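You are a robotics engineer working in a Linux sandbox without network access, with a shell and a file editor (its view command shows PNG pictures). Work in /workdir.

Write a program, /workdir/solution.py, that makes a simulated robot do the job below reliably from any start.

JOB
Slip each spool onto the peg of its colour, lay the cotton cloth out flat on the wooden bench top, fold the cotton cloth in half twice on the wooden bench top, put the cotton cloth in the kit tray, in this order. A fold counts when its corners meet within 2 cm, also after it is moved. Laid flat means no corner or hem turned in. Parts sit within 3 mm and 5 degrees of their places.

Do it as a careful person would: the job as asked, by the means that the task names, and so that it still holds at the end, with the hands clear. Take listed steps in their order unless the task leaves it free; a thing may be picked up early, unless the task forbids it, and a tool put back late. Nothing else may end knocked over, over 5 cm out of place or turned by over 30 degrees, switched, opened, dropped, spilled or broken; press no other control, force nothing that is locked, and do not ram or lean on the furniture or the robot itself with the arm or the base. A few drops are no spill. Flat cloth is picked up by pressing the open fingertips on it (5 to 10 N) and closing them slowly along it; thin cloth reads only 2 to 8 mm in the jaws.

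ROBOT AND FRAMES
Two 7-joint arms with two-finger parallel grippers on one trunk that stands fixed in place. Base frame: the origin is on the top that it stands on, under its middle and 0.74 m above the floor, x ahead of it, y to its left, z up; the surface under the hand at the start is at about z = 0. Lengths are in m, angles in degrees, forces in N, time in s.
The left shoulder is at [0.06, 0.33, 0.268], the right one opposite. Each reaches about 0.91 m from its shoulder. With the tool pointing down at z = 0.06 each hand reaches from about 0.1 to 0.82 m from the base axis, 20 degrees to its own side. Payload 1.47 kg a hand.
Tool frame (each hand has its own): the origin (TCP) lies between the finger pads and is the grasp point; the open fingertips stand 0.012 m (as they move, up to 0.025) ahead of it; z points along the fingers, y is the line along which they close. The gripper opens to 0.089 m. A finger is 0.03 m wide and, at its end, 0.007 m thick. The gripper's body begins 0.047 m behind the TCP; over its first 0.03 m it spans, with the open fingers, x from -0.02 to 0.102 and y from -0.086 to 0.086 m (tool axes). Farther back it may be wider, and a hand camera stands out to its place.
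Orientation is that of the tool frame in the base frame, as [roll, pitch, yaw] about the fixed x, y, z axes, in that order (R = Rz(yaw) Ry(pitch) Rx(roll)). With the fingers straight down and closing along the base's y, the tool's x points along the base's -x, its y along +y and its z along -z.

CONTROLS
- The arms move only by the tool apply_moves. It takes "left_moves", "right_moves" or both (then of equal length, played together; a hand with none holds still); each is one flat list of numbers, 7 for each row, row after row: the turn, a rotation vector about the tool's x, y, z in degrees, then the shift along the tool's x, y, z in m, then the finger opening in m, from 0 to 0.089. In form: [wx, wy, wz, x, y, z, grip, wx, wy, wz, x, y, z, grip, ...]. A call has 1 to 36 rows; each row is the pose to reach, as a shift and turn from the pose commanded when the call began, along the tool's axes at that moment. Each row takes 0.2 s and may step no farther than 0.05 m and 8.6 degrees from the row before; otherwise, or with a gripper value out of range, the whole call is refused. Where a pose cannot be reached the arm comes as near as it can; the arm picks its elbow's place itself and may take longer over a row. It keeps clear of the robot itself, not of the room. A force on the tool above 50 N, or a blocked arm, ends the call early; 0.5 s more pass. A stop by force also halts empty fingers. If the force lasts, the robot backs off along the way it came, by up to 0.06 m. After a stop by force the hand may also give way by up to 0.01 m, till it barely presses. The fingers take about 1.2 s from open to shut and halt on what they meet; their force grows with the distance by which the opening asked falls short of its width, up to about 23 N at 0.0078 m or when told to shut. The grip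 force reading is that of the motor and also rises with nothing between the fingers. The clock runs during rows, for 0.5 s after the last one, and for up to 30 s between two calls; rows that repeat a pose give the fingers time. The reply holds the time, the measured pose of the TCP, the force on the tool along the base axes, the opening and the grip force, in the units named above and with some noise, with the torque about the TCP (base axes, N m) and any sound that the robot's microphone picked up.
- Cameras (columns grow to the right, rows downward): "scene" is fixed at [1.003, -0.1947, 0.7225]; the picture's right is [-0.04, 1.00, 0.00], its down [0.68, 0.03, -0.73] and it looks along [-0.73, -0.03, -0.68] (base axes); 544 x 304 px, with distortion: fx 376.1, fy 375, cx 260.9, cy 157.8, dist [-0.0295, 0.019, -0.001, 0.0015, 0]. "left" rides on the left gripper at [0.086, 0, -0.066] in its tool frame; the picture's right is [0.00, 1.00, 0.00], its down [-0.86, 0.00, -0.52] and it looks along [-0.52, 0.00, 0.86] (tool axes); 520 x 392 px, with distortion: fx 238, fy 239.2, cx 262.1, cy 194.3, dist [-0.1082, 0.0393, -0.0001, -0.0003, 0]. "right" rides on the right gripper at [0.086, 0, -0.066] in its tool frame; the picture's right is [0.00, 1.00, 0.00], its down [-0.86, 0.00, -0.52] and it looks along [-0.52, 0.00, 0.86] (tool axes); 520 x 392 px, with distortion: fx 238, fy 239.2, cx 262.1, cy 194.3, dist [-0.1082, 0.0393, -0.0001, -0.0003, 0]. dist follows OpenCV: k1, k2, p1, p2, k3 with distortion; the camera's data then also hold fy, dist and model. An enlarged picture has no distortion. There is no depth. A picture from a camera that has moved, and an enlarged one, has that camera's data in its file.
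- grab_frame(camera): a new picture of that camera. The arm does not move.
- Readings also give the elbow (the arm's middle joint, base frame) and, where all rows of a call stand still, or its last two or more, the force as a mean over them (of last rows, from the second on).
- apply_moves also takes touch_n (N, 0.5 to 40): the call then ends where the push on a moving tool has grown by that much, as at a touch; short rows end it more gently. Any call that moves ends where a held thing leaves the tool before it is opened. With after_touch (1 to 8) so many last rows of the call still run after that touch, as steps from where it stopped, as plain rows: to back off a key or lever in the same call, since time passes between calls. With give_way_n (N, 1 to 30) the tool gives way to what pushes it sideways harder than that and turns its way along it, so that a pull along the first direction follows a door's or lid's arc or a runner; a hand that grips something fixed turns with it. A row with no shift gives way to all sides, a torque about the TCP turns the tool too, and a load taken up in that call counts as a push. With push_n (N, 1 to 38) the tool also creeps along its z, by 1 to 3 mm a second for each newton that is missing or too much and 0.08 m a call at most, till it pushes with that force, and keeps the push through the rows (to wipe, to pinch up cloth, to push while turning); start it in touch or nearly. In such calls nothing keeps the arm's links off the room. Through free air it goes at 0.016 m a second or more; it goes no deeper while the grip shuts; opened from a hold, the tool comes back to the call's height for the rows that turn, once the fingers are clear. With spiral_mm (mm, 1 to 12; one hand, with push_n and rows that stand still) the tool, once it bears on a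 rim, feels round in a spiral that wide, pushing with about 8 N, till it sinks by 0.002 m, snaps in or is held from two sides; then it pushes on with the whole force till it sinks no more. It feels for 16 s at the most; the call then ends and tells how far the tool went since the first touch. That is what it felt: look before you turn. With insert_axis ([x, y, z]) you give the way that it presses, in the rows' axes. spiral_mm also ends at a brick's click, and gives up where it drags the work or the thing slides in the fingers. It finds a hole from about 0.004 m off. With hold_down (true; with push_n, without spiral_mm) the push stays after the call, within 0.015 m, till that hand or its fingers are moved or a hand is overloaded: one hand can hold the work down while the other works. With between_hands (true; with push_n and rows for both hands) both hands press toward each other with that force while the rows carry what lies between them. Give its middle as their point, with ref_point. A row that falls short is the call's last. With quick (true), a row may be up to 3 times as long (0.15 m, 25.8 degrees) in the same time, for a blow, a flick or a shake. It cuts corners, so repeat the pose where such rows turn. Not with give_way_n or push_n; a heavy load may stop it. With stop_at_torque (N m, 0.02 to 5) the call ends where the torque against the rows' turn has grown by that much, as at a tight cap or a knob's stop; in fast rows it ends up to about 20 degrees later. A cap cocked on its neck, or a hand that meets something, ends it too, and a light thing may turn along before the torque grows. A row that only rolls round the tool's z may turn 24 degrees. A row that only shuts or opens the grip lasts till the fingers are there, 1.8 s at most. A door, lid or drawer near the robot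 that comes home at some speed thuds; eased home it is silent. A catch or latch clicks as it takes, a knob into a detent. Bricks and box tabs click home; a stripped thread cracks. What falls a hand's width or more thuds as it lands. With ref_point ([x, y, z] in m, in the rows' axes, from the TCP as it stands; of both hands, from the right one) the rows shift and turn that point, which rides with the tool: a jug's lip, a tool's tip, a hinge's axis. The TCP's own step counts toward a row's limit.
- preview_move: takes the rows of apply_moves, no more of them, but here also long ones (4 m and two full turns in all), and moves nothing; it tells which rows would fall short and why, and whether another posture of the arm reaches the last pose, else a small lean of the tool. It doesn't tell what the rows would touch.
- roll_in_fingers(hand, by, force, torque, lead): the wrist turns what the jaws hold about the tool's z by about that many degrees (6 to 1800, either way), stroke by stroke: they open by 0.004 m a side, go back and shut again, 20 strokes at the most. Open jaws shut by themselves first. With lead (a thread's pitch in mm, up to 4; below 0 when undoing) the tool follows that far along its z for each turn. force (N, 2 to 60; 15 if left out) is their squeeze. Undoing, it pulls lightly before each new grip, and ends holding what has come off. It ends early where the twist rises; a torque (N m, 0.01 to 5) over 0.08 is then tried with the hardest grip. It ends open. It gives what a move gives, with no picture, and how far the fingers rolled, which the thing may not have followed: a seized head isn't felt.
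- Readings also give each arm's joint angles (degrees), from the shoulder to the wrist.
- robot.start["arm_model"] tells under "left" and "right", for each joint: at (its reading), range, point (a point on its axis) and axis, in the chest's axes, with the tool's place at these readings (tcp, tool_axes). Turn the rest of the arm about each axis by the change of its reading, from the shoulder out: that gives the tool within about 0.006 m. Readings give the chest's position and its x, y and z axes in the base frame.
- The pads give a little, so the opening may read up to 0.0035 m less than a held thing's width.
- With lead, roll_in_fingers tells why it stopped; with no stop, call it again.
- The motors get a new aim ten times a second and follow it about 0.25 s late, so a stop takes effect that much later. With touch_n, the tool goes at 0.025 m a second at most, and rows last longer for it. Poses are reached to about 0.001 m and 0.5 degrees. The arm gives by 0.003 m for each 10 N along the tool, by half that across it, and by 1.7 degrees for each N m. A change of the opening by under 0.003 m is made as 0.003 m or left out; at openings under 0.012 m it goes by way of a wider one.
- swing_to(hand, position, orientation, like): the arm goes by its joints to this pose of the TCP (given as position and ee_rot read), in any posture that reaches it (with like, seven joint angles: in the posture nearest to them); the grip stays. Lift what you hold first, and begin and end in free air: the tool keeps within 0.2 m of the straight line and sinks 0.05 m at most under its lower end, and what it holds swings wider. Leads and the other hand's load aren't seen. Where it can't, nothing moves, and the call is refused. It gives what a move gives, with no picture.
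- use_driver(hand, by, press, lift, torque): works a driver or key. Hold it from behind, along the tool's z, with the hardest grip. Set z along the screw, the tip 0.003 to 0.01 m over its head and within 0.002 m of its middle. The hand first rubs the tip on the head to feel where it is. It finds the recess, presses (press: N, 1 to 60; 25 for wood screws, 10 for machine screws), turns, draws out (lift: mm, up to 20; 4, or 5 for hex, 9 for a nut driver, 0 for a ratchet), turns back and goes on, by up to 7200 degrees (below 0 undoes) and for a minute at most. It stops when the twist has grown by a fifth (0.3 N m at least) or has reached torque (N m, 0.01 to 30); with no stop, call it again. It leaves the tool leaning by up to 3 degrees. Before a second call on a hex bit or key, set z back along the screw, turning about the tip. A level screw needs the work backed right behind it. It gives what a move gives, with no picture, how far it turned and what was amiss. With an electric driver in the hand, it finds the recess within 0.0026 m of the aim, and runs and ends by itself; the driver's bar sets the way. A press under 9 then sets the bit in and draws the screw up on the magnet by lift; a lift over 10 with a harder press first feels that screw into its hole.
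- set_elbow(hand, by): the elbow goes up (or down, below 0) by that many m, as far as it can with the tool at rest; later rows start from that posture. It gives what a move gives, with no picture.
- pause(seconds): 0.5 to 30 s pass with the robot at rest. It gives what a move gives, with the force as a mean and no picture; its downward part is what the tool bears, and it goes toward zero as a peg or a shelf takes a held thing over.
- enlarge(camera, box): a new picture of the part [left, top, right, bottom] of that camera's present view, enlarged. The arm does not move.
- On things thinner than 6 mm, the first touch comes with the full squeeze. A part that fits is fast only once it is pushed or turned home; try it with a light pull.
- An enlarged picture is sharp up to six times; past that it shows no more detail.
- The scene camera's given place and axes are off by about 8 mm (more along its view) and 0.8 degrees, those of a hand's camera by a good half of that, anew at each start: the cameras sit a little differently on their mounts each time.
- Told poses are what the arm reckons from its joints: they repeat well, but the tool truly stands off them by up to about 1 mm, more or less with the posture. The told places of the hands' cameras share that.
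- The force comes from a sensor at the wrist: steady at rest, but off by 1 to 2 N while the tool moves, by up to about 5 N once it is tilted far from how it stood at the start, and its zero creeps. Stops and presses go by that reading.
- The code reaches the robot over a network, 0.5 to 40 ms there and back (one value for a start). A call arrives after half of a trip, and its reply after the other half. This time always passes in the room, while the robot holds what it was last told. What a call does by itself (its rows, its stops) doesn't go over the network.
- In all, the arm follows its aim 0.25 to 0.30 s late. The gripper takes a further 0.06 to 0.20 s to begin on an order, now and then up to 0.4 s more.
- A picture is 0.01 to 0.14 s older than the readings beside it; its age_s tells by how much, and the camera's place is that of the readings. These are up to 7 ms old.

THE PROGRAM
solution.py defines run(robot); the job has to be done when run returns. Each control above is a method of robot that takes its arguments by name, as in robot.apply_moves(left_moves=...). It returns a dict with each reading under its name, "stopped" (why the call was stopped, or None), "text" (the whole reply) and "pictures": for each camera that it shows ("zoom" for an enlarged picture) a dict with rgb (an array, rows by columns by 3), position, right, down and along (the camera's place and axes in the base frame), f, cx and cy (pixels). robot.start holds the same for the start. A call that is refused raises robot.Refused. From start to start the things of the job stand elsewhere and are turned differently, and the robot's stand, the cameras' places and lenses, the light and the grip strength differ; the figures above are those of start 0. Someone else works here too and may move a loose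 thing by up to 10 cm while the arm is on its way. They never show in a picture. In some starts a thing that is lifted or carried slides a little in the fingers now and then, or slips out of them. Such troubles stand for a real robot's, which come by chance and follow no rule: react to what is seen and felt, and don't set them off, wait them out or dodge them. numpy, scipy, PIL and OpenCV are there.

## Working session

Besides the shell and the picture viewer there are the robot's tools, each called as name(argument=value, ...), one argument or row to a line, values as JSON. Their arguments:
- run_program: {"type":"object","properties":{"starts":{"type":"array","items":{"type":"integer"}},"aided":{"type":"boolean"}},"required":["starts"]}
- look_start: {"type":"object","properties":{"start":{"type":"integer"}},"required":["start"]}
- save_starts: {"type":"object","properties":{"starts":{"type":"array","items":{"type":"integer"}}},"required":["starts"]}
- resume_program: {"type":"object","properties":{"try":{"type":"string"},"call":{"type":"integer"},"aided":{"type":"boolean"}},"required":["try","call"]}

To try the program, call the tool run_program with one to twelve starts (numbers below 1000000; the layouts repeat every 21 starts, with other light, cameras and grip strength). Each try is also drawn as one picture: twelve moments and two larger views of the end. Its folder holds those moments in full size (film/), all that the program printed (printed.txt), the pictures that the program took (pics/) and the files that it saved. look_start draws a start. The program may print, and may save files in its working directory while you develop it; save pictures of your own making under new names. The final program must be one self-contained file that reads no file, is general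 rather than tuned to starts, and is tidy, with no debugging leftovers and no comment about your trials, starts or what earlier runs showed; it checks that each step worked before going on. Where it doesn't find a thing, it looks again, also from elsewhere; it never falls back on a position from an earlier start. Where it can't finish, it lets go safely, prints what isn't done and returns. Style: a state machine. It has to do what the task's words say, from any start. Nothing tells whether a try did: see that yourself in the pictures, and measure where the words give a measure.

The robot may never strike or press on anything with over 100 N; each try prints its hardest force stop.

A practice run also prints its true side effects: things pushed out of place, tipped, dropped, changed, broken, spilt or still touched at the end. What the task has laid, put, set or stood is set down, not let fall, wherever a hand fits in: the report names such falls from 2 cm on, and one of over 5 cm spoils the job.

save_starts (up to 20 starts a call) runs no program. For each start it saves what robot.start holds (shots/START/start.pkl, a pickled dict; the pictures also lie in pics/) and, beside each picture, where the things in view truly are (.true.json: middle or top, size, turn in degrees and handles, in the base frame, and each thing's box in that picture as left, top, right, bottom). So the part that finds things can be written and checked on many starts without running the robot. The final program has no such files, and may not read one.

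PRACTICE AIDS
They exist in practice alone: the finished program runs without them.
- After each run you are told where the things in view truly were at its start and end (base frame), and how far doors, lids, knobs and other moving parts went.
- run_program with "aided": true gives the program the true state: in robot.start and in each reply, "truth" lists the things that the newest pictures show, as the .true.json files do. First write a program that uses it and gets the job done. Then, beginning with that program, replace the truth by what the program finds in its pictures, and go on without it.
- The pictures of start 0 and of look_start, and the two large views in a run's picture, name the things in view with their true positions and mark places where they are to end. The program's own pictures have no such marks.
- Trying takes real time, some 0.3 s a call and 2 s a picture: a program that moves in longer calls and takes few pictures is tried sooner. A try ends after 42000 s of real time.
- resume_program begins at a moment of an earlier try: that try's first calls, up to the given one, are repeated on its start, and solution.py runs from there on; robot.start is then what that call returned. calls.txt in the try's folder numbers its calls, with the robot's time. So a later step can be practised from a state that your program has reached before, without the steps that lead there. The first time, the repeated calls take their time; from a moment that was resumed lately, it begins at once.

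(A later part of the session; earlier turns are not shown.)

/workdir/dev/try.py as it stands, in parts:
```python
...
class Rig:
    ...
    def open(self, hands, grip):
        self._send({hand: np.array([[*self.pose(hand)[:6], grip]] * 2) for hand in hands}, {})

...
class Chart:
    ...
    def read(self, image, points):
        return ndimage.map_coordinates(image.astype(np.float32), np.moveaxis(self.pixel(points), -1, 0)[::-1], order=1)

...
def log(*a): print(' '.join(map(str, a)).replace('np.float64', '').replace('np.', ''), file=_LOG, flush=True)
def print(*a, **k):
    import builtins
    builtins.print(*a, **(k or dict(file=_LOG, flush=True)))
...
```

```bash
cd /workdir && cat dev/hooks.py | head -150; cat dev/seq.py
```

```text
# ---- development hooks (not part of the final program)
import os, pickle, time, traceback
START = int(os.getcwd().split('start')[-1].split('_')[0])
_LOG = open('log.txt', 'w')
def log(*a): print(' '.join(map(str, a)).replace('np.float64', '').replace('np.', ''), file=_LOG, flush=True)
def print(*a, **k):
    import builtins
    builtins.print(*a, **(k or dict(file=_LOG, flush=True)))
def mm(x): return np.round(np.asarray(x, float) * 1000).astype(int).tolist()
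class Dev: t = 0; n = 0; truth = None; t0 = time.time(); tag = ''; job = None; why = None; cloth = None
def tcloth(): return Dev.cloth
def tspread():
    c = np.array(Dev.cloth['own_corners']); d = sorted(dist(a, b) for i, a in enumerate(c) for b in c[:i]); return mm([d[1], d[-1]])
def show(tag=''):
    c = tcloth()
    if c: log('TRUE', tag, 'call', Dev.n, mm(c['own_corners']), 'open', c['lies_open'], 'top', c['top_z'], 'spread', tspread())
_call = Rig.call
def _logged(self, control, **kw):
    r = _call(self, control, **kw)
    Dev.n += 1
    if r.get('truth'):
        Dev.truth = r['truth']; Dev.cloth = next((t for t in Dev.truth if 'cloth' in t['name'] and 'own_corners' in t), Dev.cloth)
    if 'left_position' in r and not r.get('pictures'):
        opt = ' '.join(f'{k}={v}' for k, v in kw.items() if k not in ('left_moves', 'right_moves', 'like', 'position', 'orientation', 'hand', 'insert_axis'))
        Dev.t = r['time_s']
        for h in HANDS:
            if h + '_moves' in kw or kw.get('hand') == h:
                log(f"  [{Dev.n}] t={r['time_s']} {h[0]}{' swing' * (control == 'swing_to')} p={self.position(h).round(4).tolist()} o={[round(x) for x in self.pose(h)[3:6]]} F={r[h+'_force']} w={self.width(h)} gf={r[h+'_gripper_force']} j={[round(x) for x in self.joints(h)]} {opt} {'STOP '+r['stopped'][:110] if r['stopped'] else ''}")
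        if 'spiral_mm' in kw: log('   TEXT', r.get('text', '')[-300:].replace('\n', ' '))
    return r
Rig.call = _logged
_view = Eyes._view
def _view2(self, hand, picture):
    v = _view(self, hand, picture)
    if type(self.rig.robot).__name__ != 'Fake' or os.environ.get('KEEP'):
        pickle.dump(dict(pic=picture, cam=hand, truth=Dev.truth, wood=v.wood, fix=self.fix[hand], r={k: x for k, x in self.rig.now.items() if k not in ('pictures', 'truth', 'text', 'arm_model')}), open(f"k{Dev.n:03d}_{Dev.tag}_{hand}.pkl", 'wb'))
    return v
Eyes._view = _view2
def explain(rig,balls):
    R=Arm.RADII; out={}
    D=spatial.distance.cdist(balls['left'],balls['right'])-R[:,None]-R; out['arms%s'%(tuple(int(i) for i in np.unravel_index(D.argmin(),D.shape)),)]=D.min()
    out['rack']=(np.linalg.norm(np.maximum(balls['right'][:,:2]-[rig.RACK_FRONT,rig.right_edge-0.015],0),axis=1)-R).min()
    for h,own in balls.items():
        h=h[0]; out[h+'wall']=(own[:,0]-R).min()-rig.REAR_LIMIT
        out[h+'bench']=(np.linalg.norm(np.maximum(own[Arm.PALM,::2]-[rig.front,0],0),axis=1)-R[Arm.PALM]).min()
        out[h+'sway']=rig.ELBOW_SWAY-abs((own[5,:2]-own[2,:2])@perp(unit(own[11,:2]-own[2,:2])))
        D=spatial.distance.cdist(own,rig.things[:,:3])-R[:,None]-rig.things[:,3]; i,j=np.unravel_index(D.argmin(),D.shape); out[f"{h}{i}{'pole' if j<len(Rig.POLE) else 'spool' if j>=len(rig.things)-4 else 'rim'}"]=D.min()
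        out[h+'self']=(np.linalg.norm(own[Arm.HAND,None]-own[:3],axis=2)-R[Arm.HAND,None]-R[:3]).min()+0.015
    k=min(out,key=out.get); return f'{k}{out[k]*1000:.0f}'
class Lazy:
    def __init__(s, *a): s.a = a
    def __repr__(s): return explain(*s.a)
_inv, _gap = Arm.inverse, Rig.gap
def _inv2(self, q, position, rot, **k):
    r = _inv(self, q, position, rot, **k)
    if r is None: Dev.why = f'IK{self.hand[0]}{mm(position)}{np.round(q).astype(int).tolist()}'.replace(' ', '')
    return r
def _gap2(self, balls):
    v = _gap(self, balls)
    if v < 0:
        Dev.why = Lazy(self, dict(balls))
    return v
Arm.inverse, Rig.gap = _inv2, _gap2
def _state(name):
    f = getattr(Job, name)
    def g(self):
        Dev.job = self; Dev.tag = name + (str(self.folds) if name == 'inspect' else ''); c0 = time.process_time()
        log('STATE', name, 't', Dev.t, 'real', round(time.time() - Dev.t0))
        if name in globals().get('STOP_AT', ()) or time.time() - Dev.t0 > globals().get('MAX_REAL', 5400): return 'end'
        try:
            r = f(self)
        except Trouble as e:
            log('TROUBLE', e, [f'{x.name}:{x.lineno}' for x in traceback.extract_tb(e.__traceback__)[1:]], Dev.why); show('trouble'); raise
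        except Exception:
            log('CRASH', traceback.format_exc()); raise
        if name == 'survey':
            p = self.place; log('SURVEY', 'front', mm(self.rig.front), 'right', mm(self.rig.right_edge), 'tray', mm(p.tray.centre), 'cloth', mm(p.cloth_at), {h: (mm(x[:3]), np.degrees(x[3:]).round(2).tolist()) for h, x in p.eyes.fix.items()})
        if name == 'mount_spools': log('SPOOLS', [(mm(t['centre']), t['tilt']) for t in Dev.truth or [] if 'spool' in t['name']], 'filled', self.place.tray.filled, 'pegs', mm(list(self.place.tray.pegs.values())))
        if name == 'feel_edge': log('FRONT', round(self.rig.front, 4))
        if name == 'inspect':
            c = self.cloth; fr = c.frame()
            log('SEEN', Dev.tag, 'area', round(c.area / SIZE ** 2, 3), 'cut', int(c.cut.sum()), fr and ('corners', mm(fr[0]), 'sides', mm(np.linalg.norm(fr[0] - np.roll(fr[0], 1, 0), axis=1)), 'gaps', mm(fr[1])), '->', r); show(Dev.tag)
        if time.process_time() - c0 > 5: log('  cpu', round(time.process_time() - c0))
        return r
    setattr(Job, name, g)
for _n in Job.LIMITS: _state(_n)
def _trace(cls, name, say):
    f = getattr(cls, name)
    def g(self, *a, **k):
        try: r = f(self, *a, **k)
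        except Trouble: log(name.upper(), 'failed', say(self, None, *a, **k)); raise
        log(name.upper(), say(self, r, *a, **k)); return r
    setattr(cls, name, g)
_w = lambda s: [(s.rig.width(h), s.rig.now[h + '_gripper_force']) for h in HANDS]
_trace(Fingers, 'pinch', lambda s, r, ways, d: ({h: (mm(w['tip'][:2]), round(w['yaw']), np.round(w['lean']).tolist()) for h, w in ways.items()}, _w(s)))
_trace(Spreading, 'lay_by', lambda s, r, facing, ends: (r, facing, [(mm(ends[h].place), getattr(Dev, 'worths', {}).get(id(ends[h]), 0)) for h in HANDS], mm(s.place.cloth_at) if r else str(Dev.why)))
_trace(Spreading, 'draw', lambda s, r, c, f, t: (r, mm(c.place), round(c.clean, 2), mm(t)))
_trace(Brink, 'clamp', lambda s, r, front, *a: (r, {h: mm(x) for h, x in front.items()}, _w(s)) if r is not False else (r, Dev.why))
_trace(Folding, 'first', lambda s, r, *a: mm(s.place.cloth_at))
_trace(Stowing, 'stow', lambda s, r, *a: (mm(s.place.tray.bay), round(bearing(s.place.tray.along)), s.rig.pose('left')[3:6].round().tolist()))
_trace(Spools, 'slip_on', lambda s, r, peg, tilt: (r, np.round(peg * 1000, 1).tolist(), tilt, round(s.height(), 4)))
_share = hanging_depth
def hanging_depth(view, left, right):
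    v = _share(view, left, right); log('HANG', round(v, 3), 'span', mm(dist(left, right))); show('hang')
    pickle.dump(dict(pic=view.picture, cam='scene', truth=Dev.truth, wood=view.wood, tips=(left, right), r={}), open(f'k{Dev.n:03d}_hang_scene.pkl', 'wb')); return v
_choices = Spreading.choices
def _choices2(self, cloth):
    r = _choices(self, cloth); Dev.worths = {}
    for k, (w, a, b) in enumerate(r): Dev.worths[id(a)] = Dev.worths[id(b)] = f"{'fresh' if a.jaws < 0.045 else '#'}{k}:{w:.1f}"
    log('CHOICES', 'stale', self.stale, [(round(float(w), 1), mm(a.place), mm(b.place)) for w, a, b in r[:4]]); return r
Spreading.choices = _choices2
_trace(Spools, 'stand_up', lambda s, r, view, colour: (colour, [(mm(t['centre']), t['tilt'], t['yaw']) for t in Dev.truth or [] if 'spool' in t['name']]))
_trace(Spools, 'take_toppled', lambda s, r, spot, axis: (r, mm(spot), round(axis), s.rig.pose(s.hand)[3:6].round().tolist(), [(mm(t['centre']), t['tilt'], t['yaw']) for t in Dev.truth or [] if 'spool' in t['name'] and t['tilt'] > 5]))
_carry = Fingers.carry
def _carry2(self, ways):
    _carry(self, ways)
    if Dev.tag in ('fold_twice', 'stow') and len(ways['left']) == 2 and max(map(self.rig.width, HANDS)) > 0.005 and type(self.rig.robot).__name__ != 'Fake':
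        self.place.eyes.wide(max(HANDS, key=self.rig.width))
Fingers.carry = _carry2
_trace(Fingers, 'stroke', lambda s, r, corners, centre, pull=0.0: (r, {h: mm(c) for h, c in corners.items()}, 'pull', mm(pull), '' if r else Dev.why))
def _dragged(self, corner, f=Folding.dragged):
    r = f(self, corner); log('DRAGGED', mm(corner), round(float(r) * 1000, 1)); show('k=.82'); return r
Folding.dragged = _dragged
_carry_b = Fingers.carry
def _carry3(self, ways):
    _carry_b(self, ways)
    if Dev.tag == 'fold_twice' and len(ways['left']) == 2 and type(self.rig.robot).__name__ != 'Fake':
        self.place.eyes.wide('right'); show('clamp' if 'by' not in ways['left'][0] else 'landed')
Fingers.carry = _carry3
import sys,glob,re
run=sys.argv[1]; starts=sys.argv[2:]
for d in sorted(glob.glob(f'/workdir/runs/{run}_start*'),key=lambda d:int(d.split('start')[-1])):
    s=d.split('start')[-1]
    if starts and s not in starts: continue
    out=[];hang=''
    for l in open(d+'/log.txt'):
        w=l.split()
        if l.startswith('TRUE inspect'): out.append(f"[{w[3]}:{l.split('open')[1].split()[0]}"+(f"/{l.split('spread')[1].strip(' []'+chr(10)).split(', ')[w[1][-1]=='2']}" if w[1][-1]!='0' else '')+']')
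        elif l.startswith('HANG'): hang=f' H{float(w[1]):.2f},{w[3]}'
        elif l.startswith('LAY_BY (True'):
            m=eval(l[7:]); out.append(f"L{m[1]}({m[2][0][1]}{hang})")
        elif l.startswith('DRAW (True'): out.append(f"d({eval(l[5:])[2]})")
        elif l.startswith('TROUBLE'): out.append('!<'+l[8:].split(' [')[0][:45]+'>')
        elif l.startswith('CRASH'): out.append('CRASH')
        elif l.startswith('STATE') and w[1] not in ('inspect','spread','survey','feel_edge'): out.append(dict(haul='h',fold_once='F1',bring_out='b',fold_twice='F2',turn_round='R',stow='STOW',finish='FIN',smooth='sm',mount_spools='M').get(w[1],w[1]))
    last=[l for l in open(d+'/log.txt') if l.startswith('STATE')][-1].split()
    print(s,' '.join(out),'t',last[3],'real',last[5],'\n')
```

```bash
cd /workdir && cat > dev/ample.py <<'E'
import sys,glob,re,numpy as np
rows=[]
for run in sys.argv[1:]:
  for d in sorted(glob.glob(f'/workdir/runs/{run}_start*')):
    L=open(d+'/log.txt').read().split('\n'); area=None
    front=next((float(l.split()[1]) for l in L if l.startswith('FRONT')),None)
    for i,l in enumerate(L):
        if l.startswith('SEEN'): area=float(l.split()[3])
        if l.startswith('HANG'):
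            dep,span=float(l.split()[1]),int(l.split()[3])
            j=next((k for k in range(i,len(L)) if L[k].startswith(('LAY_BY','TROUBLE'))),None)
            if j is None or not L[j].startswith('LAY_BY (True'): continue
            mv=[x for x in L[i:j] if x.startswith('  [')]
            p=eval(re.search(r'p=(\[.*?\])',mv[0])[1]); w=[float(re.search(r'w=(\S+)',x)[1]) for x in mv[:2]]
            tr=[x for x in L[j:] if x.startswith('TRUE inspect')]
            if not tr: continue
            C=np.array(eval(re.search(r'(\[\[.*?\]\])',tr[0])[1])); op=float(tr[0].split('open')[1].split()[0])
            nxt=[x.split()[1] for x in L[j:] if x.startswith('STATE') and x.split()[1]!='inspect'][:3]
            k=0
            while k<len(nxt) and nxt[k]=='haul': k+=1
            op2=float(tr[min(k,len(tr)-1)].split('open')[1].split()[0])
            tag=re.search(r"'(\w*#?\d+:[-\d.]+)'",L[j]); 
            rows.append((area,d.split('/')[-1].replace('start',''),tag[1] if tag else '',span,dep,w,p[0]>front,C[:,2].min(),op,op2))
for r in sorted(rows):
    if r[6]: print(*r)
print()
for r in sorted(rows):
    if not r[6] and r[3]>250: print(*r)
E
python3 dev/ample.py 036 037 038 039 040 041 042 2>&1 | awk '$1<0.75' | head -190
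```

```text
0.222 037_78 #0:0.9 282 0.264 [0.0023, 0.0028] True -108 0.57 0.92
0.223 042_120 #0:1.0 286 0.252 [0.0028, 0.0024] True -109 0.56 0.82
0.238 040_94 #0:2.2 346 0.258 [0.0023, 0.0021] True -103 0.72 1.0
0.239 037_73 #0:2.2 345 0.267 [0.0024, 0.002] True -103 0.73 1.0
0.24 036_54 #0:1.8 339 0.288 [0.0028, 0.0025] True -98 0.77 1.0
0.24 037_75 #0:1.8 338 0.285 [0.0119, 0.0025] True -77 0.81 0.99
0.24 041_115 #0:2.2 344 0.3 [0.002, 0.0024] True -90 0.77 0.98
0.24 041_117 #0:1.9 342 0.297 [0.0029, 0.0024] True -85 0.8 1.0
0.254 042_121 #0:1.8 318 0.273 [0.0023, 0.0023] True -102 0.74 1.0
0.256 036_43 #0:2.2 295 0.258 [0.0029, 0.0023] True -79 0.62 0.86
0.257 041_106 #0:2.2 332 0.285 [0.0016, 0.0024] True -78 0.82 0.99
0.258 037_64 #0:2.2 326 0.273 [0.0024, 0.002] True -69 0.82 1.0
0.263 036_50 #0:2.5 287 0.255 [0.0027, 0.0024] True -78 0.77 0.98
0.264 041_113 #0:2.5 284 0.27 [0.0025, 0.0025] True -85 0.65 0.85
0.265 041_111 #0:2.0 295 0.303 [0.002, 0.0033] True -119 0.6 0.91
0.266 040_92 #0:2.5 289 0.309 [0.0029, 0.0023] True -75 0.78 0.99
0.266 040_98 #0:2.0 319 0.268 [0.0019, 0.0023] True -100 0.77 0.98
0.267 041_112 #0:2.2 314 0.309 [0.0024, 0.002] True -84 0.8 0.98
0.267 042_293 #0:3.2 336 0.327 [0.0019, 0.0019] True -69 0.81 1.0
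0.269 036_49 #0:2.3 327 0.27 [0.0023, 0.002] True -83 0.76 1.0
0.269 040_62 #0:3.2 338 0.315 [0.0024, 0.0024] True -70 0.81 0.99
0.269 041_272 #0:3.2 338 0.303 [0.0023, 0.0023] True -70 0.81 1.0
0.272 042_119 #0:2.0 326 0.291 [0.0021, 0.0021] True -86 0.79 0.99
0.277 042_145 #0:2.6 333 0.258 [0.0025, 0.0022] True -98 0.77 0.98
0.278 041_124 #0:2.5 321 0.312 [0.0028, 0.002] True -96 0.77 0.98
0.278 042_119 #0:0.8 277 0.252 [0.0117, 0.0031] True -739 0.28 0.28
0.287 041_105 #1:1.6 303 0.348 [0.014, 0.0021] True -107 0.72 0.96
0.294 042_123 #0:2.4 341 0.274 [0.0023, 0.0021] True -110 0.75 0.98
0.359 042_114 #0:2.3 264 0.288 [0.0024, 0.0024] True -71 0.81 0.98
0.362 041_110 #0:2.1 325 0.282 [0.0131, 0.0026] True -107 0.7 0.99
0.374 042_116 fresh0:1.6 273 0.255 [0.0019, 0.0019] True -181 0.58 0.93
0.383 037_68 #1:2.3 325 0.294 [0.0019, 0.0108] True -104 0.73 0.98
0.4 041_115 #0:1.9 271 0.28 [0.0024, 0.0032] True -142 0.54 0.85
0.405 042_109 #0:3.2 320 0.297 [0.0026, 0.0019] True -93 0.75 1.0
0.424 037_80 #0:2.4 302 0.321 [0.0023, 0.0021] True -95 0.76 0.98
0.427 037_66 #0:2.4 290 0.306 [0.0025, 0.002] True -111 0.68 0.98
0.44 037_78 #0:3.7 333 0.321 [0.0023, 0.0023] True -96 0.79 0.99
0.445 042_120 #0:3.3 329 0.318 [0.0024, 0.0024] True -106 0.72 1.0
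0.455 042_114 #0:2.0 284 0.297 [0.002, 0.0031] True -102 0.65 0.9
0.485 036_51 #0:2.3 296 0.294 [0.0019, 0.0036] True -94 0.69 0.9
0.497 037_72 #0:2.6 330 0.285 [0.0021, 0.0021] True -105 0.71 0.99
0.51 040_97 #0:2.2 339 0.306 [0.002, 0.002] True -105 0.72 1.0
0.511 042_122 #0:2.3 297 0.267 [0.0023, 0.0041] True -126 0.67 1.0
0.514 042_118 #0:2.4 337 0.321 [0.0024, 0.002] True -88 0.83 0.99
0.521 036_42 #1:2.0 281 0.282 [0.0115, 0.0025] True -122 0.55 0.82
0.537 040_96 #0:3.5 325 0.32 [0.0023, 0.002] True -104 0.76 1.0
0.555 037_67 #0:1.5 301 0.294 [0.0027, 0.0024] True -100 0.75 1.0
0.56 037_65 #0:3.4 330 0.327 [0.0019, 0.0019] True -106 0.72 0.99
0.563 042_118 #0:3.7 330 0.303 [0.0024, 0.0024] True -90 0.77 1.0
0.594 037_68 #0:3.2 331 0.3 [0.0019, 0.0024] True -105 0.71 1.0
0.599 040_101 #0:2.7 328 0.111 [0.0019, 0.0019] True -135 0.68 1.0
0.606 041_107 #0:3.2 330 0.312 [0.002, 0.0025] True -95 0.76 0.98
0.626 042_109 #0:3.0 329 0.303 [0.0019, 0.0019] True -105 0.72 1.0
0.637 040_103 #0:3.5 330 0.273 [0.0024, 0.002] True -106 0.71 0.98
0.668 040_85 #0:3.6 330 0.084 [0.0021, 0.0021] True -106 0.71 1.0
0.671 042_129 #1:2.4 278 0.351 [0.002, 0.002] True -100 0.67 0.87
0.675 040_91 #0:3.4 327 0.255 [0.0024, 0.0024] True -89 0.79 0.98
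0.683 040_93 #0:2.9 334 0.276 [0.0025, 0.002] True -106 0.71 1.0

0.155 041_105 #3:0.9 253 0.231 [0.0023, 0.0039] False 1 0.25 0.26
0.201 042_116 fresh1:2.8 252 0.132 [0.0019, 0.0015] False 1 0.38 0.38
0.211 042_129 fresh1:1.6 264 0.189 [0.002, 0.0017] False 1 0.3 0.3
0.236 041_105 #3:1.4 333 0.204 [0.0023, 0.0029] False 1 0.3 0.3
0.237 041_111 #1:1.4 320 0.135 [0.0064, 0.004] False 1 0.39 0.39
0.241 040_96 #0:1.8 326 0.244 [0.0023, 0.002] False 1 0.56 0.56
0.245 042_129 #0:1.1 302 0.12 [0.0036, 0.0031] False 1 0.3 0.3
0.248 037_65 #0:1.6 259 0.255 [0.0031, 0.0025] False 1 0.51 0.51
0.248 042_129 fresh0:2.2 269 0.18 [0.0028, 0.0017] False 1 0.29 0.26
0.249 041_107 #0:1.7 263 0.246 [0.0032, 0.0025] False 1 0.53 0.53
0.26 040_85 #0:2.2 326 0.096 [0.0021, 0.0021] False 1 0.68 0.68
0.26 041_108 #0:1.7 323 0.216 [0.0024, 0.0031] False 1 0.59 0.88
0.265 037_66 fresh0:2.2 271 0.158 [0.002, 0.0028] False 1 0.44 0.44
0.269 040_91 #0:2.2 324 0.24 [0.0019, 0.0024] False 1 0.69 0.69
0.27 041_111 fresh0:2.2 257 0.18 [0.002, 0.002] False 1 0.29 0.29
0.274 041_105 fresh0:1.6 261 0.188 [0.0016, 0.0031] False -1 0.31 0.31
0.275 041_111 #0:1.3 258 0.264 [0.002, 0.004] False 1 0.33 0.33
0.275 042_116 fresh0:1.6 348 0.135 [0.0023, 0.0023] False 1 0.42 0.42
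0.277 040_103 #0:2.6 337 0.249 [0.0032, 0.002] False 1 0.65 0.65
0.285 041_115 #0:1.9 346 0.106 [0.002, 0.002] False 1 0.41 0.41
0.29 037_67 #0:2.4 262 0.218 [0.0033, 0.0024] False 1 0.56 0.56
0.29 042_109 #0:2.4 261 0.231 [0.0032, 0.0019] False 1 0.56 0.56
0.294 042_129 fresh0:1.6 279 0.204 [0.0017, 0.0017] False 1 0.41 0.41
0.298 042_129 #0:1.8 329 0.178 [0.0028, 0.0028] False 1 0.27 0.27
0.308 041_111 #0:1.7 346 0.12 [0.0024, 0.002] False 1 0.28 0.28
0.309 042_116 #0:1.2 275 0.063 [0.0027, 0.0027] False 9 0.38 0.38
0.31 037_68 #0:2.1 335 0.207 [0.0031, 0.0024] False 1 0.39 0.39
0.323 041_111 #0:1.9 327 0.174 [0.0048, 0.0029] False 1 0.36 0.36
0.331 042_116 fresh0:1.6 271 0.069 [0.0106, 0.0023] False 1 0.32 0.33
0.338 042_109 #0:1.6 306 0.147 [0.0035, 0.0026] False 1 0.42 0.42
0.345 041_111 #0:2.7 339 0.18 [0.0029, 0.002] False 1 0.35 0.35
0.347 041_111 #1:1.8 349 0.17 [0.0024, 0.0024] False 1 0.28 0.28
0.361 042_116 fresh0:1.6 321 0.192 [0.0019, 0.0019] False 1 0.53 0.53
0.369 042_116 #0:1.1 267 0.212 [0.003, 0.0019] False 5 0.39 0.39
0.377 037_68 fresh1:2.2 297 0.156 [0.0029, 0.0024] False 1 0.4 0.4
0.38 041_111 #0:1.3 289 0.249 [0.0024, 0.0024] False 1 0.44 0.44
0.389 037_68 #1:1.8 344 0.171 [0.0019, 0.0024] False 1 0.45 0.45
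0.391 042_116 #0:1.6 319 0.213 [0.0034, 0.003] False 1 0.43 0.43
0.401 042_116 #0:1.3 276 0.069 [0.0019, 0.0027] False 3 0.35 0.35
0.401 042_129 #0:2.5 319 0.24 [0.0025, 0.0036] False 1 0.35 0.35
0.422 042_116 #0:2.5 307 0.204 [0.0023, 0.003] False 1 0.33 0.33
0.426 041_111 fresh0:1.6 251 0.234 [0.0024, 0.002] False 1 0.36 0.36
0.47 040_93 #0:2.1 258 0.264 [0.002, 0.002] False 1 0.7 0.7
0.488 037_68 #0:2.4 322 0.232 [0.0024, 0.0031] False 1 0.4 0.4
0.52 042_116 fresh1:1.6 287 0.216 [0.0023, 0.0023] False 1 0.4 0.4
0.541 037_63 #1:2.1 256 0.051 [0.0032, 0.0021] False 1 0.41 0.41
0.547 042_109 #0:1.5 255 0.312 [0.0026, 0.0016] False 1 0.63 0.63
0.558 040_96 #0:2.1 257 0.309 [0.0023, 0.002] False 1 0.54 0.54
0.568 037_63 #0:3.5 331 0.0 [0.0024, 0.0024] False 1 0.73 0.73
0.57 037_63 fresh0:2.8 254 0.009 [0.0021, 0.0018] False 1 0.6 0.6
0.581 037_63 #0:2.3 304 0.018 [0.0028, 0.0024] False 1 0.57 0.57
0.625 037_63 #0:3.7 330 0.0 [0.0021, 0.0024] False 1 0.58 0.58
0.667 037_63 #0:3.4 333 0.0 [0.0024, 0.0028] False 2 0.71 0.71
0.695 037_63 #0:2.7 294 0.008 [0.0046, 0.0021] False 1 0.64 0.64
0.72 037_63 #0:3.5 329 0.0 [0.0021, 0.0021] False 1 0.74 0.74
0.723 037_63 #0:3.3 327 0.0 [0.0024, 0.0024] False 2 0.81 0.81
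0.724 037_63 #0:3.5 330 0.0 [0.0024, 0.0024] False 1 0.73 0.73
```

```bash
cd /workdir && grep -v '^  \[' runs/042_start120/log.txt | cut -c1-250 | sed -n '/^STATE smooth/,/^STATE spread/p' | head -60; grep -E '^(SURVEY|FRONT)' runs/042_start120/log.txt
```

```text
STATE smooth t 237.2 real 506
STROKE (True, {'left': [555, 25], 'right': [202, -329]}, 'pull', 0, '')
STROKE (True, {'left': [203, 15], 'right': [551, -331]}, 'pull', 3, '')
STATE inspect t 260.7 real 549
SEEN inspect0 area 0.977 cut 0 ('corners', [[551, -331], [555, 25], [201, 16], [202, -329]], 'sides', [350, 356, 354, 346], 'gaps', [4, 4, 2, 4]) -> fold_once
TRUE inspect0 call 161 [[199, -328, 1], [553, -327, 2], [552, 25, 1], [201, 15, 1]] open 0.99 top 0.01 spread [351, 499]
STATE fold_once t 267.6 real 557
PINCH ({'left': ([378, 4], 90, [0.0, 0.0]), 'right': ([377, -314], 90, [0.0, 0.0])}, [(0.0024, 12.5), (0.002, 28.1)])
FIRST [380, -120]
STATE inspect t 296.5 real 670
SEEN inspect1 area 0.494 cut 0 ('corners', [[557, -207], [557, -31], [204, -32], [198, -207]], 'sides', [358, 176, 353, 175], 'gaps', [3, 3, 1, 5]) -> bring_out
TRUE inspect1 call 177 [[556, -204, 2], [553, -204, 1], [197, -204, 2], [207, -204, 3]] open 0.5 top 0.012 spread [10, 359]
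STATE bring_out t 304.4 real 677
STATE inspect t 312.9 real 695
SEEN inspect1 area 0.492 cut 0 ('corners', [[590, -205], [592, -31], [237, -33], [234, -208]], 'sides', [356, 174, 354, 175], 'gaps', [1, 2, 0, 5]) -> fold_twice
TRUE inspect1 call 185 [[594, -203, 0], [590, -203, -2], [233, -206, 2], [244, -205, 3]] open 0.51 top 0.012 spread [11, 361]
STATE fold_twice t 315.1 real 698
CLAMP (False, arms(12, 6)-16)
CLAMP (False, arms(12, 6)-16)
CLAMP (False, arms(12, 6)-16)
CLAMP (False, arms(12, 6)-16)
CLAMP (False, arms(12, 6)-16)
CLAMP (False, arms(12, 6)-16)
TROUBLE there is no way to make the second fold ['fold_twice:1967', 'second:1802'] arms(12, 6)-16
TRUE trouble call 185 [[594, -203, 0], [590, -203, -2], [233, -206, 2], [244, -205, 3]] open 0.51 top 0.012 spread [11, 361]
fold_twice: there is no way to make the second fold
STATE inspect t 315.1 real 698
SEEN inspect1 area 0.491 cut 0 ('corners', [[591, -205], [592, -31], [238, -33], [235, -208]], 'sides', [356, 174, 354, 174], 'gaps', [1, 2, 0, 5]) -> fold_twice
TRUE inspect1 call 187 [[594, -203, 0], [590, -203, -2], [233, -206, 2], [244, -205, 3]] open 0.51 top 0.012 spread [11, 361]
STATE fold_twice t 315.1 real 701
CLAMP (False, arms(12, 6)-16)
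CLAMP (False, arms(12, 6)-16)
CLAMP (False, arms(12, 6)-16)
CLAMP (False, arms(12, 6)-16)
CLAMP (False, arms(12, 6)-16)
CLAMP (False, arms(12, 6)-16)
TROUBLE there is no way to make the second fold ['fold_twice:1967', 'second:1802'] arms(12, 6)-16
TRUE trouble call 187 [[594, -203, 0], [590, -203, -2], [233, -206, 2], [244, -205, 3]] open 0.51 top 0.012 spread [11, 361]
fold_twice: there is no way to make the second fold
STATE inspect t 315.1 real 701
SEEN inspect1 area 0.492 cut 0 ('corners', [[591, -205], [591, -31], [238, -33], [234, -208]], 'sides', [356, 174, 354, 175], 'gaps', [1, 2, 0, 5]) -> fold_twice
TRUE inspect1 call 189 [[594, -203, 0], [590, -203, -2], [233, -206, 2], [244, -205, 3]] open 0.51 top 0.012 spread [11, 361]
STATE fold_twice t 315.1 real 703
CLAMP (False, arms(12, 6)-16)
CLAMP (False, arms(12, 6)-16)
CLAMP (False, arms(12, 6)-16)
CLAMP (False, arms(12, 6)-16)
CLAMP (False, arms(12, 6)-16)
CLAMP (False, arms(12, 6)-16)
TROUBLE there is no way to make the second fold ['fold_twice:1967', 'second:1802'] arms(12, 6)-16
TRUE trouble call 189 [[594, -203, 0], [590, -203, -2], [233, -206, 2], [244, -205, 3]] open 0.51 top 0.012 spread [11, 361]
fold_twice: there is no way to make the second fold
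STATE inspect t 315.1 real 703
SEEN inspect1 area 0.492 cut 0 ('corners', [[591, -205], [592, -30], [237, -33], [235, -208]], 'sides', [356, 175, 354, 175], 'gaps', [1, 2, 0, 5]) -> spread
TRUE inspect1 call 191 [[594, -203, 0], [590, -203, -2], [233, -206, 2], [244, -205, 3]] open 0.51 top 0.012 spread [11, 361]
STATE spread t 315.1 real 705
STATE smooth t 431.6 real 1034
STROKE (True, {'left': [185, 58], 'right': [539, -299]}, 'pull', 0, '')
STROKE (True, {'left': [542, 57], 'right': [185, -295]}, 'pull', 0, '')
STATE inspect t 450.4 real 1068
SURVEY front 577 right -567 tray [330, 294] cloth [281, -372] {'left': ([-2, 3, -4], [-0.14, 0.15, -0.42]), 'right': ([-1, -2, 0], [0.54, 0.38, 0.44])}
FRONT 0.5692
```

```bash
cd /workdir && grep -E '^(SEEN|TRUE inspect|FRONT|STROKE)' runs/042_start118/log.txt | cut -c1-250
```

```text
FRONT 0.6185
SEEN inspect0 area 0.242 cut 0 None -> spread
TRUE inspect0 call 73 [[189, -459, 8], [281, -423, 1], [370, -452, 28], [225, -333, 1]] open 0.25 top 0.07 spread [99, 190]
SEEN inspect0 area 0.514 cut 0 ('corners', [[429, -349], [446, -132], [174, -66], [154, -342]], 'sides', [275, 217, 279, 276], 'gaps', [12, 31, 55, 5]) -> spread
TRUE inspect0 call 87 [[188, -138, 3], [162, -343, 6], [401, -379, 1], [323, -138, 1]] open 0.53 top 0.066 spread [207, 322]
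SEEN inspect0 area 0.779 cut 0 ('corners', [[627, -301], [628, 48], [364, 78], [327, -264]], 'sides', [302, 349, 266, 345], 'gaps', [3, 2, 4, 1]) -> haul
TRUE inspect0 call 106 [[366, 81, 1], [637, 35, -88], [648, -306, -43], [329, -269, 6]] open 0.83 top 0.006 spread [325, 481]
SEEN inspect0 area 0.937 cut 0 None -> spread
TRUE inspect0 call 119 [[247, 80, 1], [602, 77, 1], [604, -273, 8], [252, -271, 6]] open 0.99 top 0.008 spread [351, 502]
SEEN inspect0 area 0.735 cut 0 ('corners', [[623, -297], [624, 54], [358, 54], [363, -298]], 'sides', [261, 351, 265, 352], 'gaps', [1, 0, 2, 1]) -> haul
TRUE inspect0 call 138 [[635, 55, -88], [356, 53, 1], [358, -302, 1], [628, -298, -89]] open 0.77 top 0.004 spread [293, 461]
SEEN inspect0 area 0.988 cut 0 ('corners', [[607, -299], [609, 54], [254, 54], [256, -298]], 'sides', [351, 353, 355, 352], 'gaps', [1, 4, 1, 1]) -> smooth
TRUE inspect0 call 151 [[608, 53, 3], [250, 53, 1], [251, -302, 1], [607, -300, 1]] open 1.0 top 0.005 spread [355, 503]
STROKE (True, {'left': [254, 54], 'right': [607, -299]}, 'pull', 0, '')
STROKE (True, {'left': [609, 54], 'right': [256, -298]}, 'pull', 0, '')
SEEN inspect0 area 0.968 cut 0 ('corners', [[608, -233], [609, 50], [254, 54], [257, -338]], 'sides', [366, 284, 355, 391], 'gaps', [0, 2, 2, 39]) -> spread
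TRUE inspect0 call 168 [[609, 52, 1], [251, 53, 1], [251, -302, 1], [608, -300, 1]] open 1.0 top 0.004 spread [355, 503]
SEEN inspect0 area 0.671 cut 0 ('corners', [[628, -294], [627, 45], [405, 73], [335, -231]], 'sides', [300, 339, 224, 312], 'gaps', [2, 2, 12, 3]) -> haul
TRUE inspect0 call 183 [[449, 94, 1], [336, -235, 1], [625, -307, -50], [624, 31, -122]] open 0.71 top 0.033 spread [302, 441]
SEEN inspect0 area 0.976 cut 0 ('corners', [[551, -319], [633, 27], [290, 103], [206, -229]], 'sides', [357, 356, 351, 342], 'gaps', [2, 3, 10, 2]) -> haul
TRUE inspect0 call 194 [[302, 104, 1], [206, -235, 1], [550, -320, 1], [633, 25, 0]] open 1.0 top 0.009 spread [352, 500]
SEEN inspect0 area 0.984 cut 0 ('corners', [[535, -324], [622, 21], [279, 104], [191, -232]], 'sides', [356, 355, 352, 347], 'gaps', [2, 4, 8, 1]) -> smooth
TRUE inspect0 call 207 [[288, 105, 1], [191, -236, 1], [535, -324, 1], [623, 18, 1]] open 1.0 top 0.006 spread [353, 501]
STROKE (True, {'left': [622, 21], 'right': [191, -232]}, 'pull', 0, '')
STROKE (True, {'left': [279, 104], 'right': [535, -324]}, 'pull', 0, '')
SEEN inspect0 area 0.984 cut 0 ('corners', [[535, -324], [622, 20], [279, 105], [191, -231]], 'sides', [356, 355, 352, 347], 'gaps', [2, 3, 8, 1]) -> haul
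TRUE inspect0 call 228 [[288, 105, 1], [191, -237, 1], [535, -324, 1], [623, 18, 1]] open 1.0 top 0.007 spread [353, 502]
SEEN inspect0 area 0.986 cut 0 ('corners', [[521, -325], [609, 18], [268, 105], [178, -233]], 'sides', [355, 354, 352, 349], 'gaps', [2, 3, 5, 1]) -> fold_once
TRUE inspect0 call 241 [[273, 105, 1], [178, -238, 1], [522, -326, 1], [611, 15, 1]] open 1.0 top 0.005 spread [352, 501]
SEEN inspect1 area 0.492 cut 0 ('corners', [[607, -131], [606, 45], [254, 47], [253, -129]], 'sides', [355, 177, 351, 176], 'gaps', [3, 1, 1, 5]) -> bring_out
TRUE inspect1 call 257 [[253, -124, 2], [608, -129, 4], [608, -129, 3], [252, -127, 1]] open 0.51 top 0.006 spread [3, 356]
SEEN inspect1 area 0.48 cut 0 ('corners', [[640, -95], [641, 45], [289, 49], [289, -148]], 'sides', [355, 140, 352, 197], 'gaps', [0, 2, 3, 25]) -> haul
TRUE inspect1 call 264 [[288, -123, 2], [644, -130, 0], [644, -129, -2], [287, -126, 1]] open 0.5 top 0.006 spread [3, 357]
SEEN inspect0 area 0.493 cut 0 ('corners', [[608, -119], [601, 56], [247, 48], [253, -128]], 'sides', [355, 175, 354, 176], 'gaps', [3, 0, 2, 4]) -> spread
TRUE inspect0 call 276 [[252, -124, 2], [608, -118, 4], [608, -118, 3], [252, -127, 1]] open 0.51 top 0.005 spread [3, 356]
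SEEN inspect0 area 0.563 cut 0 ('corners', [[557, -300], [567, 50], [355, 40], [365, -310]], 'sides', [193, 351, 211, 350], 'gaps', [2, 3, 1, 2]) -> spread
TRUE inspect0 call 295 [[500, 50, 5], [489, -297, 5], [365, -311, 5], [355, 41, 5]] open 0.58 top 0.018 spread [145, 385]
SEEN inspect0 area 0.737 cut 0 ('corners', [[623, -297], [628, 55], [364, 64], [360, -289]], 'sides', [263, 352, 264, 353], 'gaps', [1, 1, 6, 2]) -> haul
TRUE inspect0 call 313 [[366, 62, 1], [360, -291, 1], [625, -297, -87], [630, 55, -90]] open 0.77 top 0.006 spread [279, 451]
SEEN inspect0 area 0.868 cut 0 ('corners', [[529, -291], [482, 62], [250, 62], [251, -291]], 'sides', [278, 356, 231, 353], 'gaps', [0, 0, 2, 1]) -> spread
TRUE inspect0 call 326 [[249, 62, 1], [250, -292, 1], [607, -289, 1], [603, 63, 1]] open 1.0 top 0.005 spread [354, 501]
SEEN inspect0 area 0.785 cut 0 ('corners', [[626, -311], [630, 42], [375, 85], [325, -266]], 'sides', [304, 353, 259, 354], 'gaps', [3, 1, 5, 3]) -> haul
TRUE inspect0 call 344 [[376, 82, 1], [639, 27, -94], [649, -311, -45], [326, -268, 2]] open 0.84 top 0.006 spread [329, 481]
SEEN inspect0 area 0.994 cut 0 ('corners', [[576, -321], [624, 29], [274, 83], [225, -268]], 'sides', [355, 354, 354, 355], 'gaps', [4, 3, 4, 2]) -> haul
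TRUE inspect0 call 357 [[274, 82, 1], [625, 28, 1], [575, -317, 8], [224, -269, 2]] open 1.0 top 0.008 spread [354, 500]
SEEN inspect0 area 0.994 cut 0 ('corners', [[563, -319], [610, 30], [261, 83], [211, -269]], 'sides', [356, 352, 353, 355], 'gaps', [3, 3, 4, 2]) -> smooth
TRUE inspect0 call 370 [[261, 82, 1], [611, 29, 1], [563, -316, 8], [211, -270, 2]] open 1.0 top 0.008 spread [354, 500]
STROKE (True, {'left': [261, 83], 'right': [563, -319]}, 'pull', 0, '')
STROKE (True, {'left': [610, 30], 'right': [211, -269]}, 'pull', 2, '')
SEEN inspect0 area 0.996 cut 0 ('corners', [[562, -321], [610, 30], [261, 83], [210, -268]], 'sides', [356, 354, 353, 355], 'gaps', [3, 3, 3, 2]) -> fold_once
TRUE inspect0 call 387 [[261, 81, 1], [612, 29, 1], [562, -318, 7], [210, -271, 1]] open 1.0 top 0.007 spread [355, 502]
SEEN inspect1 area 0.501 cut 0 ('corners', [[612, -146], [608, 32], [256, 32], [254, -146]], 'sides', [358, 178, 353, 178], 'gaps', [4, 1, 0, 5]) -> bring_out
TRUE inspect1 call 403 [[254, -144, 2], [258, -144, 1], [611, -140, 1], [610, -145, 1]] open 0.52 top 0.01 spread [5, 357]
SEEN inspect1 area 0.493 cut 0 ('corners', [[642, -146], [637, 32], [290, 35], [286, -140]], 'sides', [356, 178, 348, 176], 'gaps', [3, 5, 1, 4]) -> fold_twice
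TRUE inspect1 call 410 [[287, -140, 2], [291, -140, 1], [631, -139, -15], [643, -146, 0]] open 0.52 top 0.004 spread [20, 356]
SEEN inspect2 area 0.248 cut 0 ('corners', [[465, -144], [465, 34], [289, 34], [287, -140]], 'sides', [178, 178, 176, 175], 'gaps', [2, 2, 1, 3]) -> turn_round
TRUE inspect2 call 428 [[287, -140, 2], [291, -140, 1], [288, -136, 9], [287, -140, 3]] open 0.26 top 0.013 spread [4, 9]
SEEN inspect2 area 0.245 cut 0 ('corners', [[602, -146], [613, 26], [436, 38], [428, -140]], 'sides', [175, 173, 178, 178], 'gaps', [0, 3, 2, 2]) -> bring_out
TRUE inspect2 call 437 [[613, 25, 2], [610, 26, 1], [611, 23, 9], [613, 26, 3]] open 0.26 top 0.013 spread [3, 9]
SEEN inspect2 area 0.244 cut 0 ('corners', [[642, -142], [642, 32], [466, 33], [468, -145]], 'sides', [174, 174, 176, 178], 'gaps', [2, 3, 2, 1]) -> stow
TRUE inspect2 call 444 [[642, 30, -5], [640, 30, -5], [643, 28, 8], [643, 31, -3]] open 0.26 top 0.013 spread [2, 13]
SEEN inspect2 area 0.222 cut 0 ('corners', [[332, 211], [451, 352], [327, 453], [220, 313]], 'sides', [151, 184, 160, 176], 'gaps', [3, 4, 2, 2]) -> finish
TRUE inspect2 call 489 [[332, 452, 9], [338, 446, 11], [334, 450, 7], [331, 451, 7]] open 0.23 top 0.037 spread [3, 9]
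```

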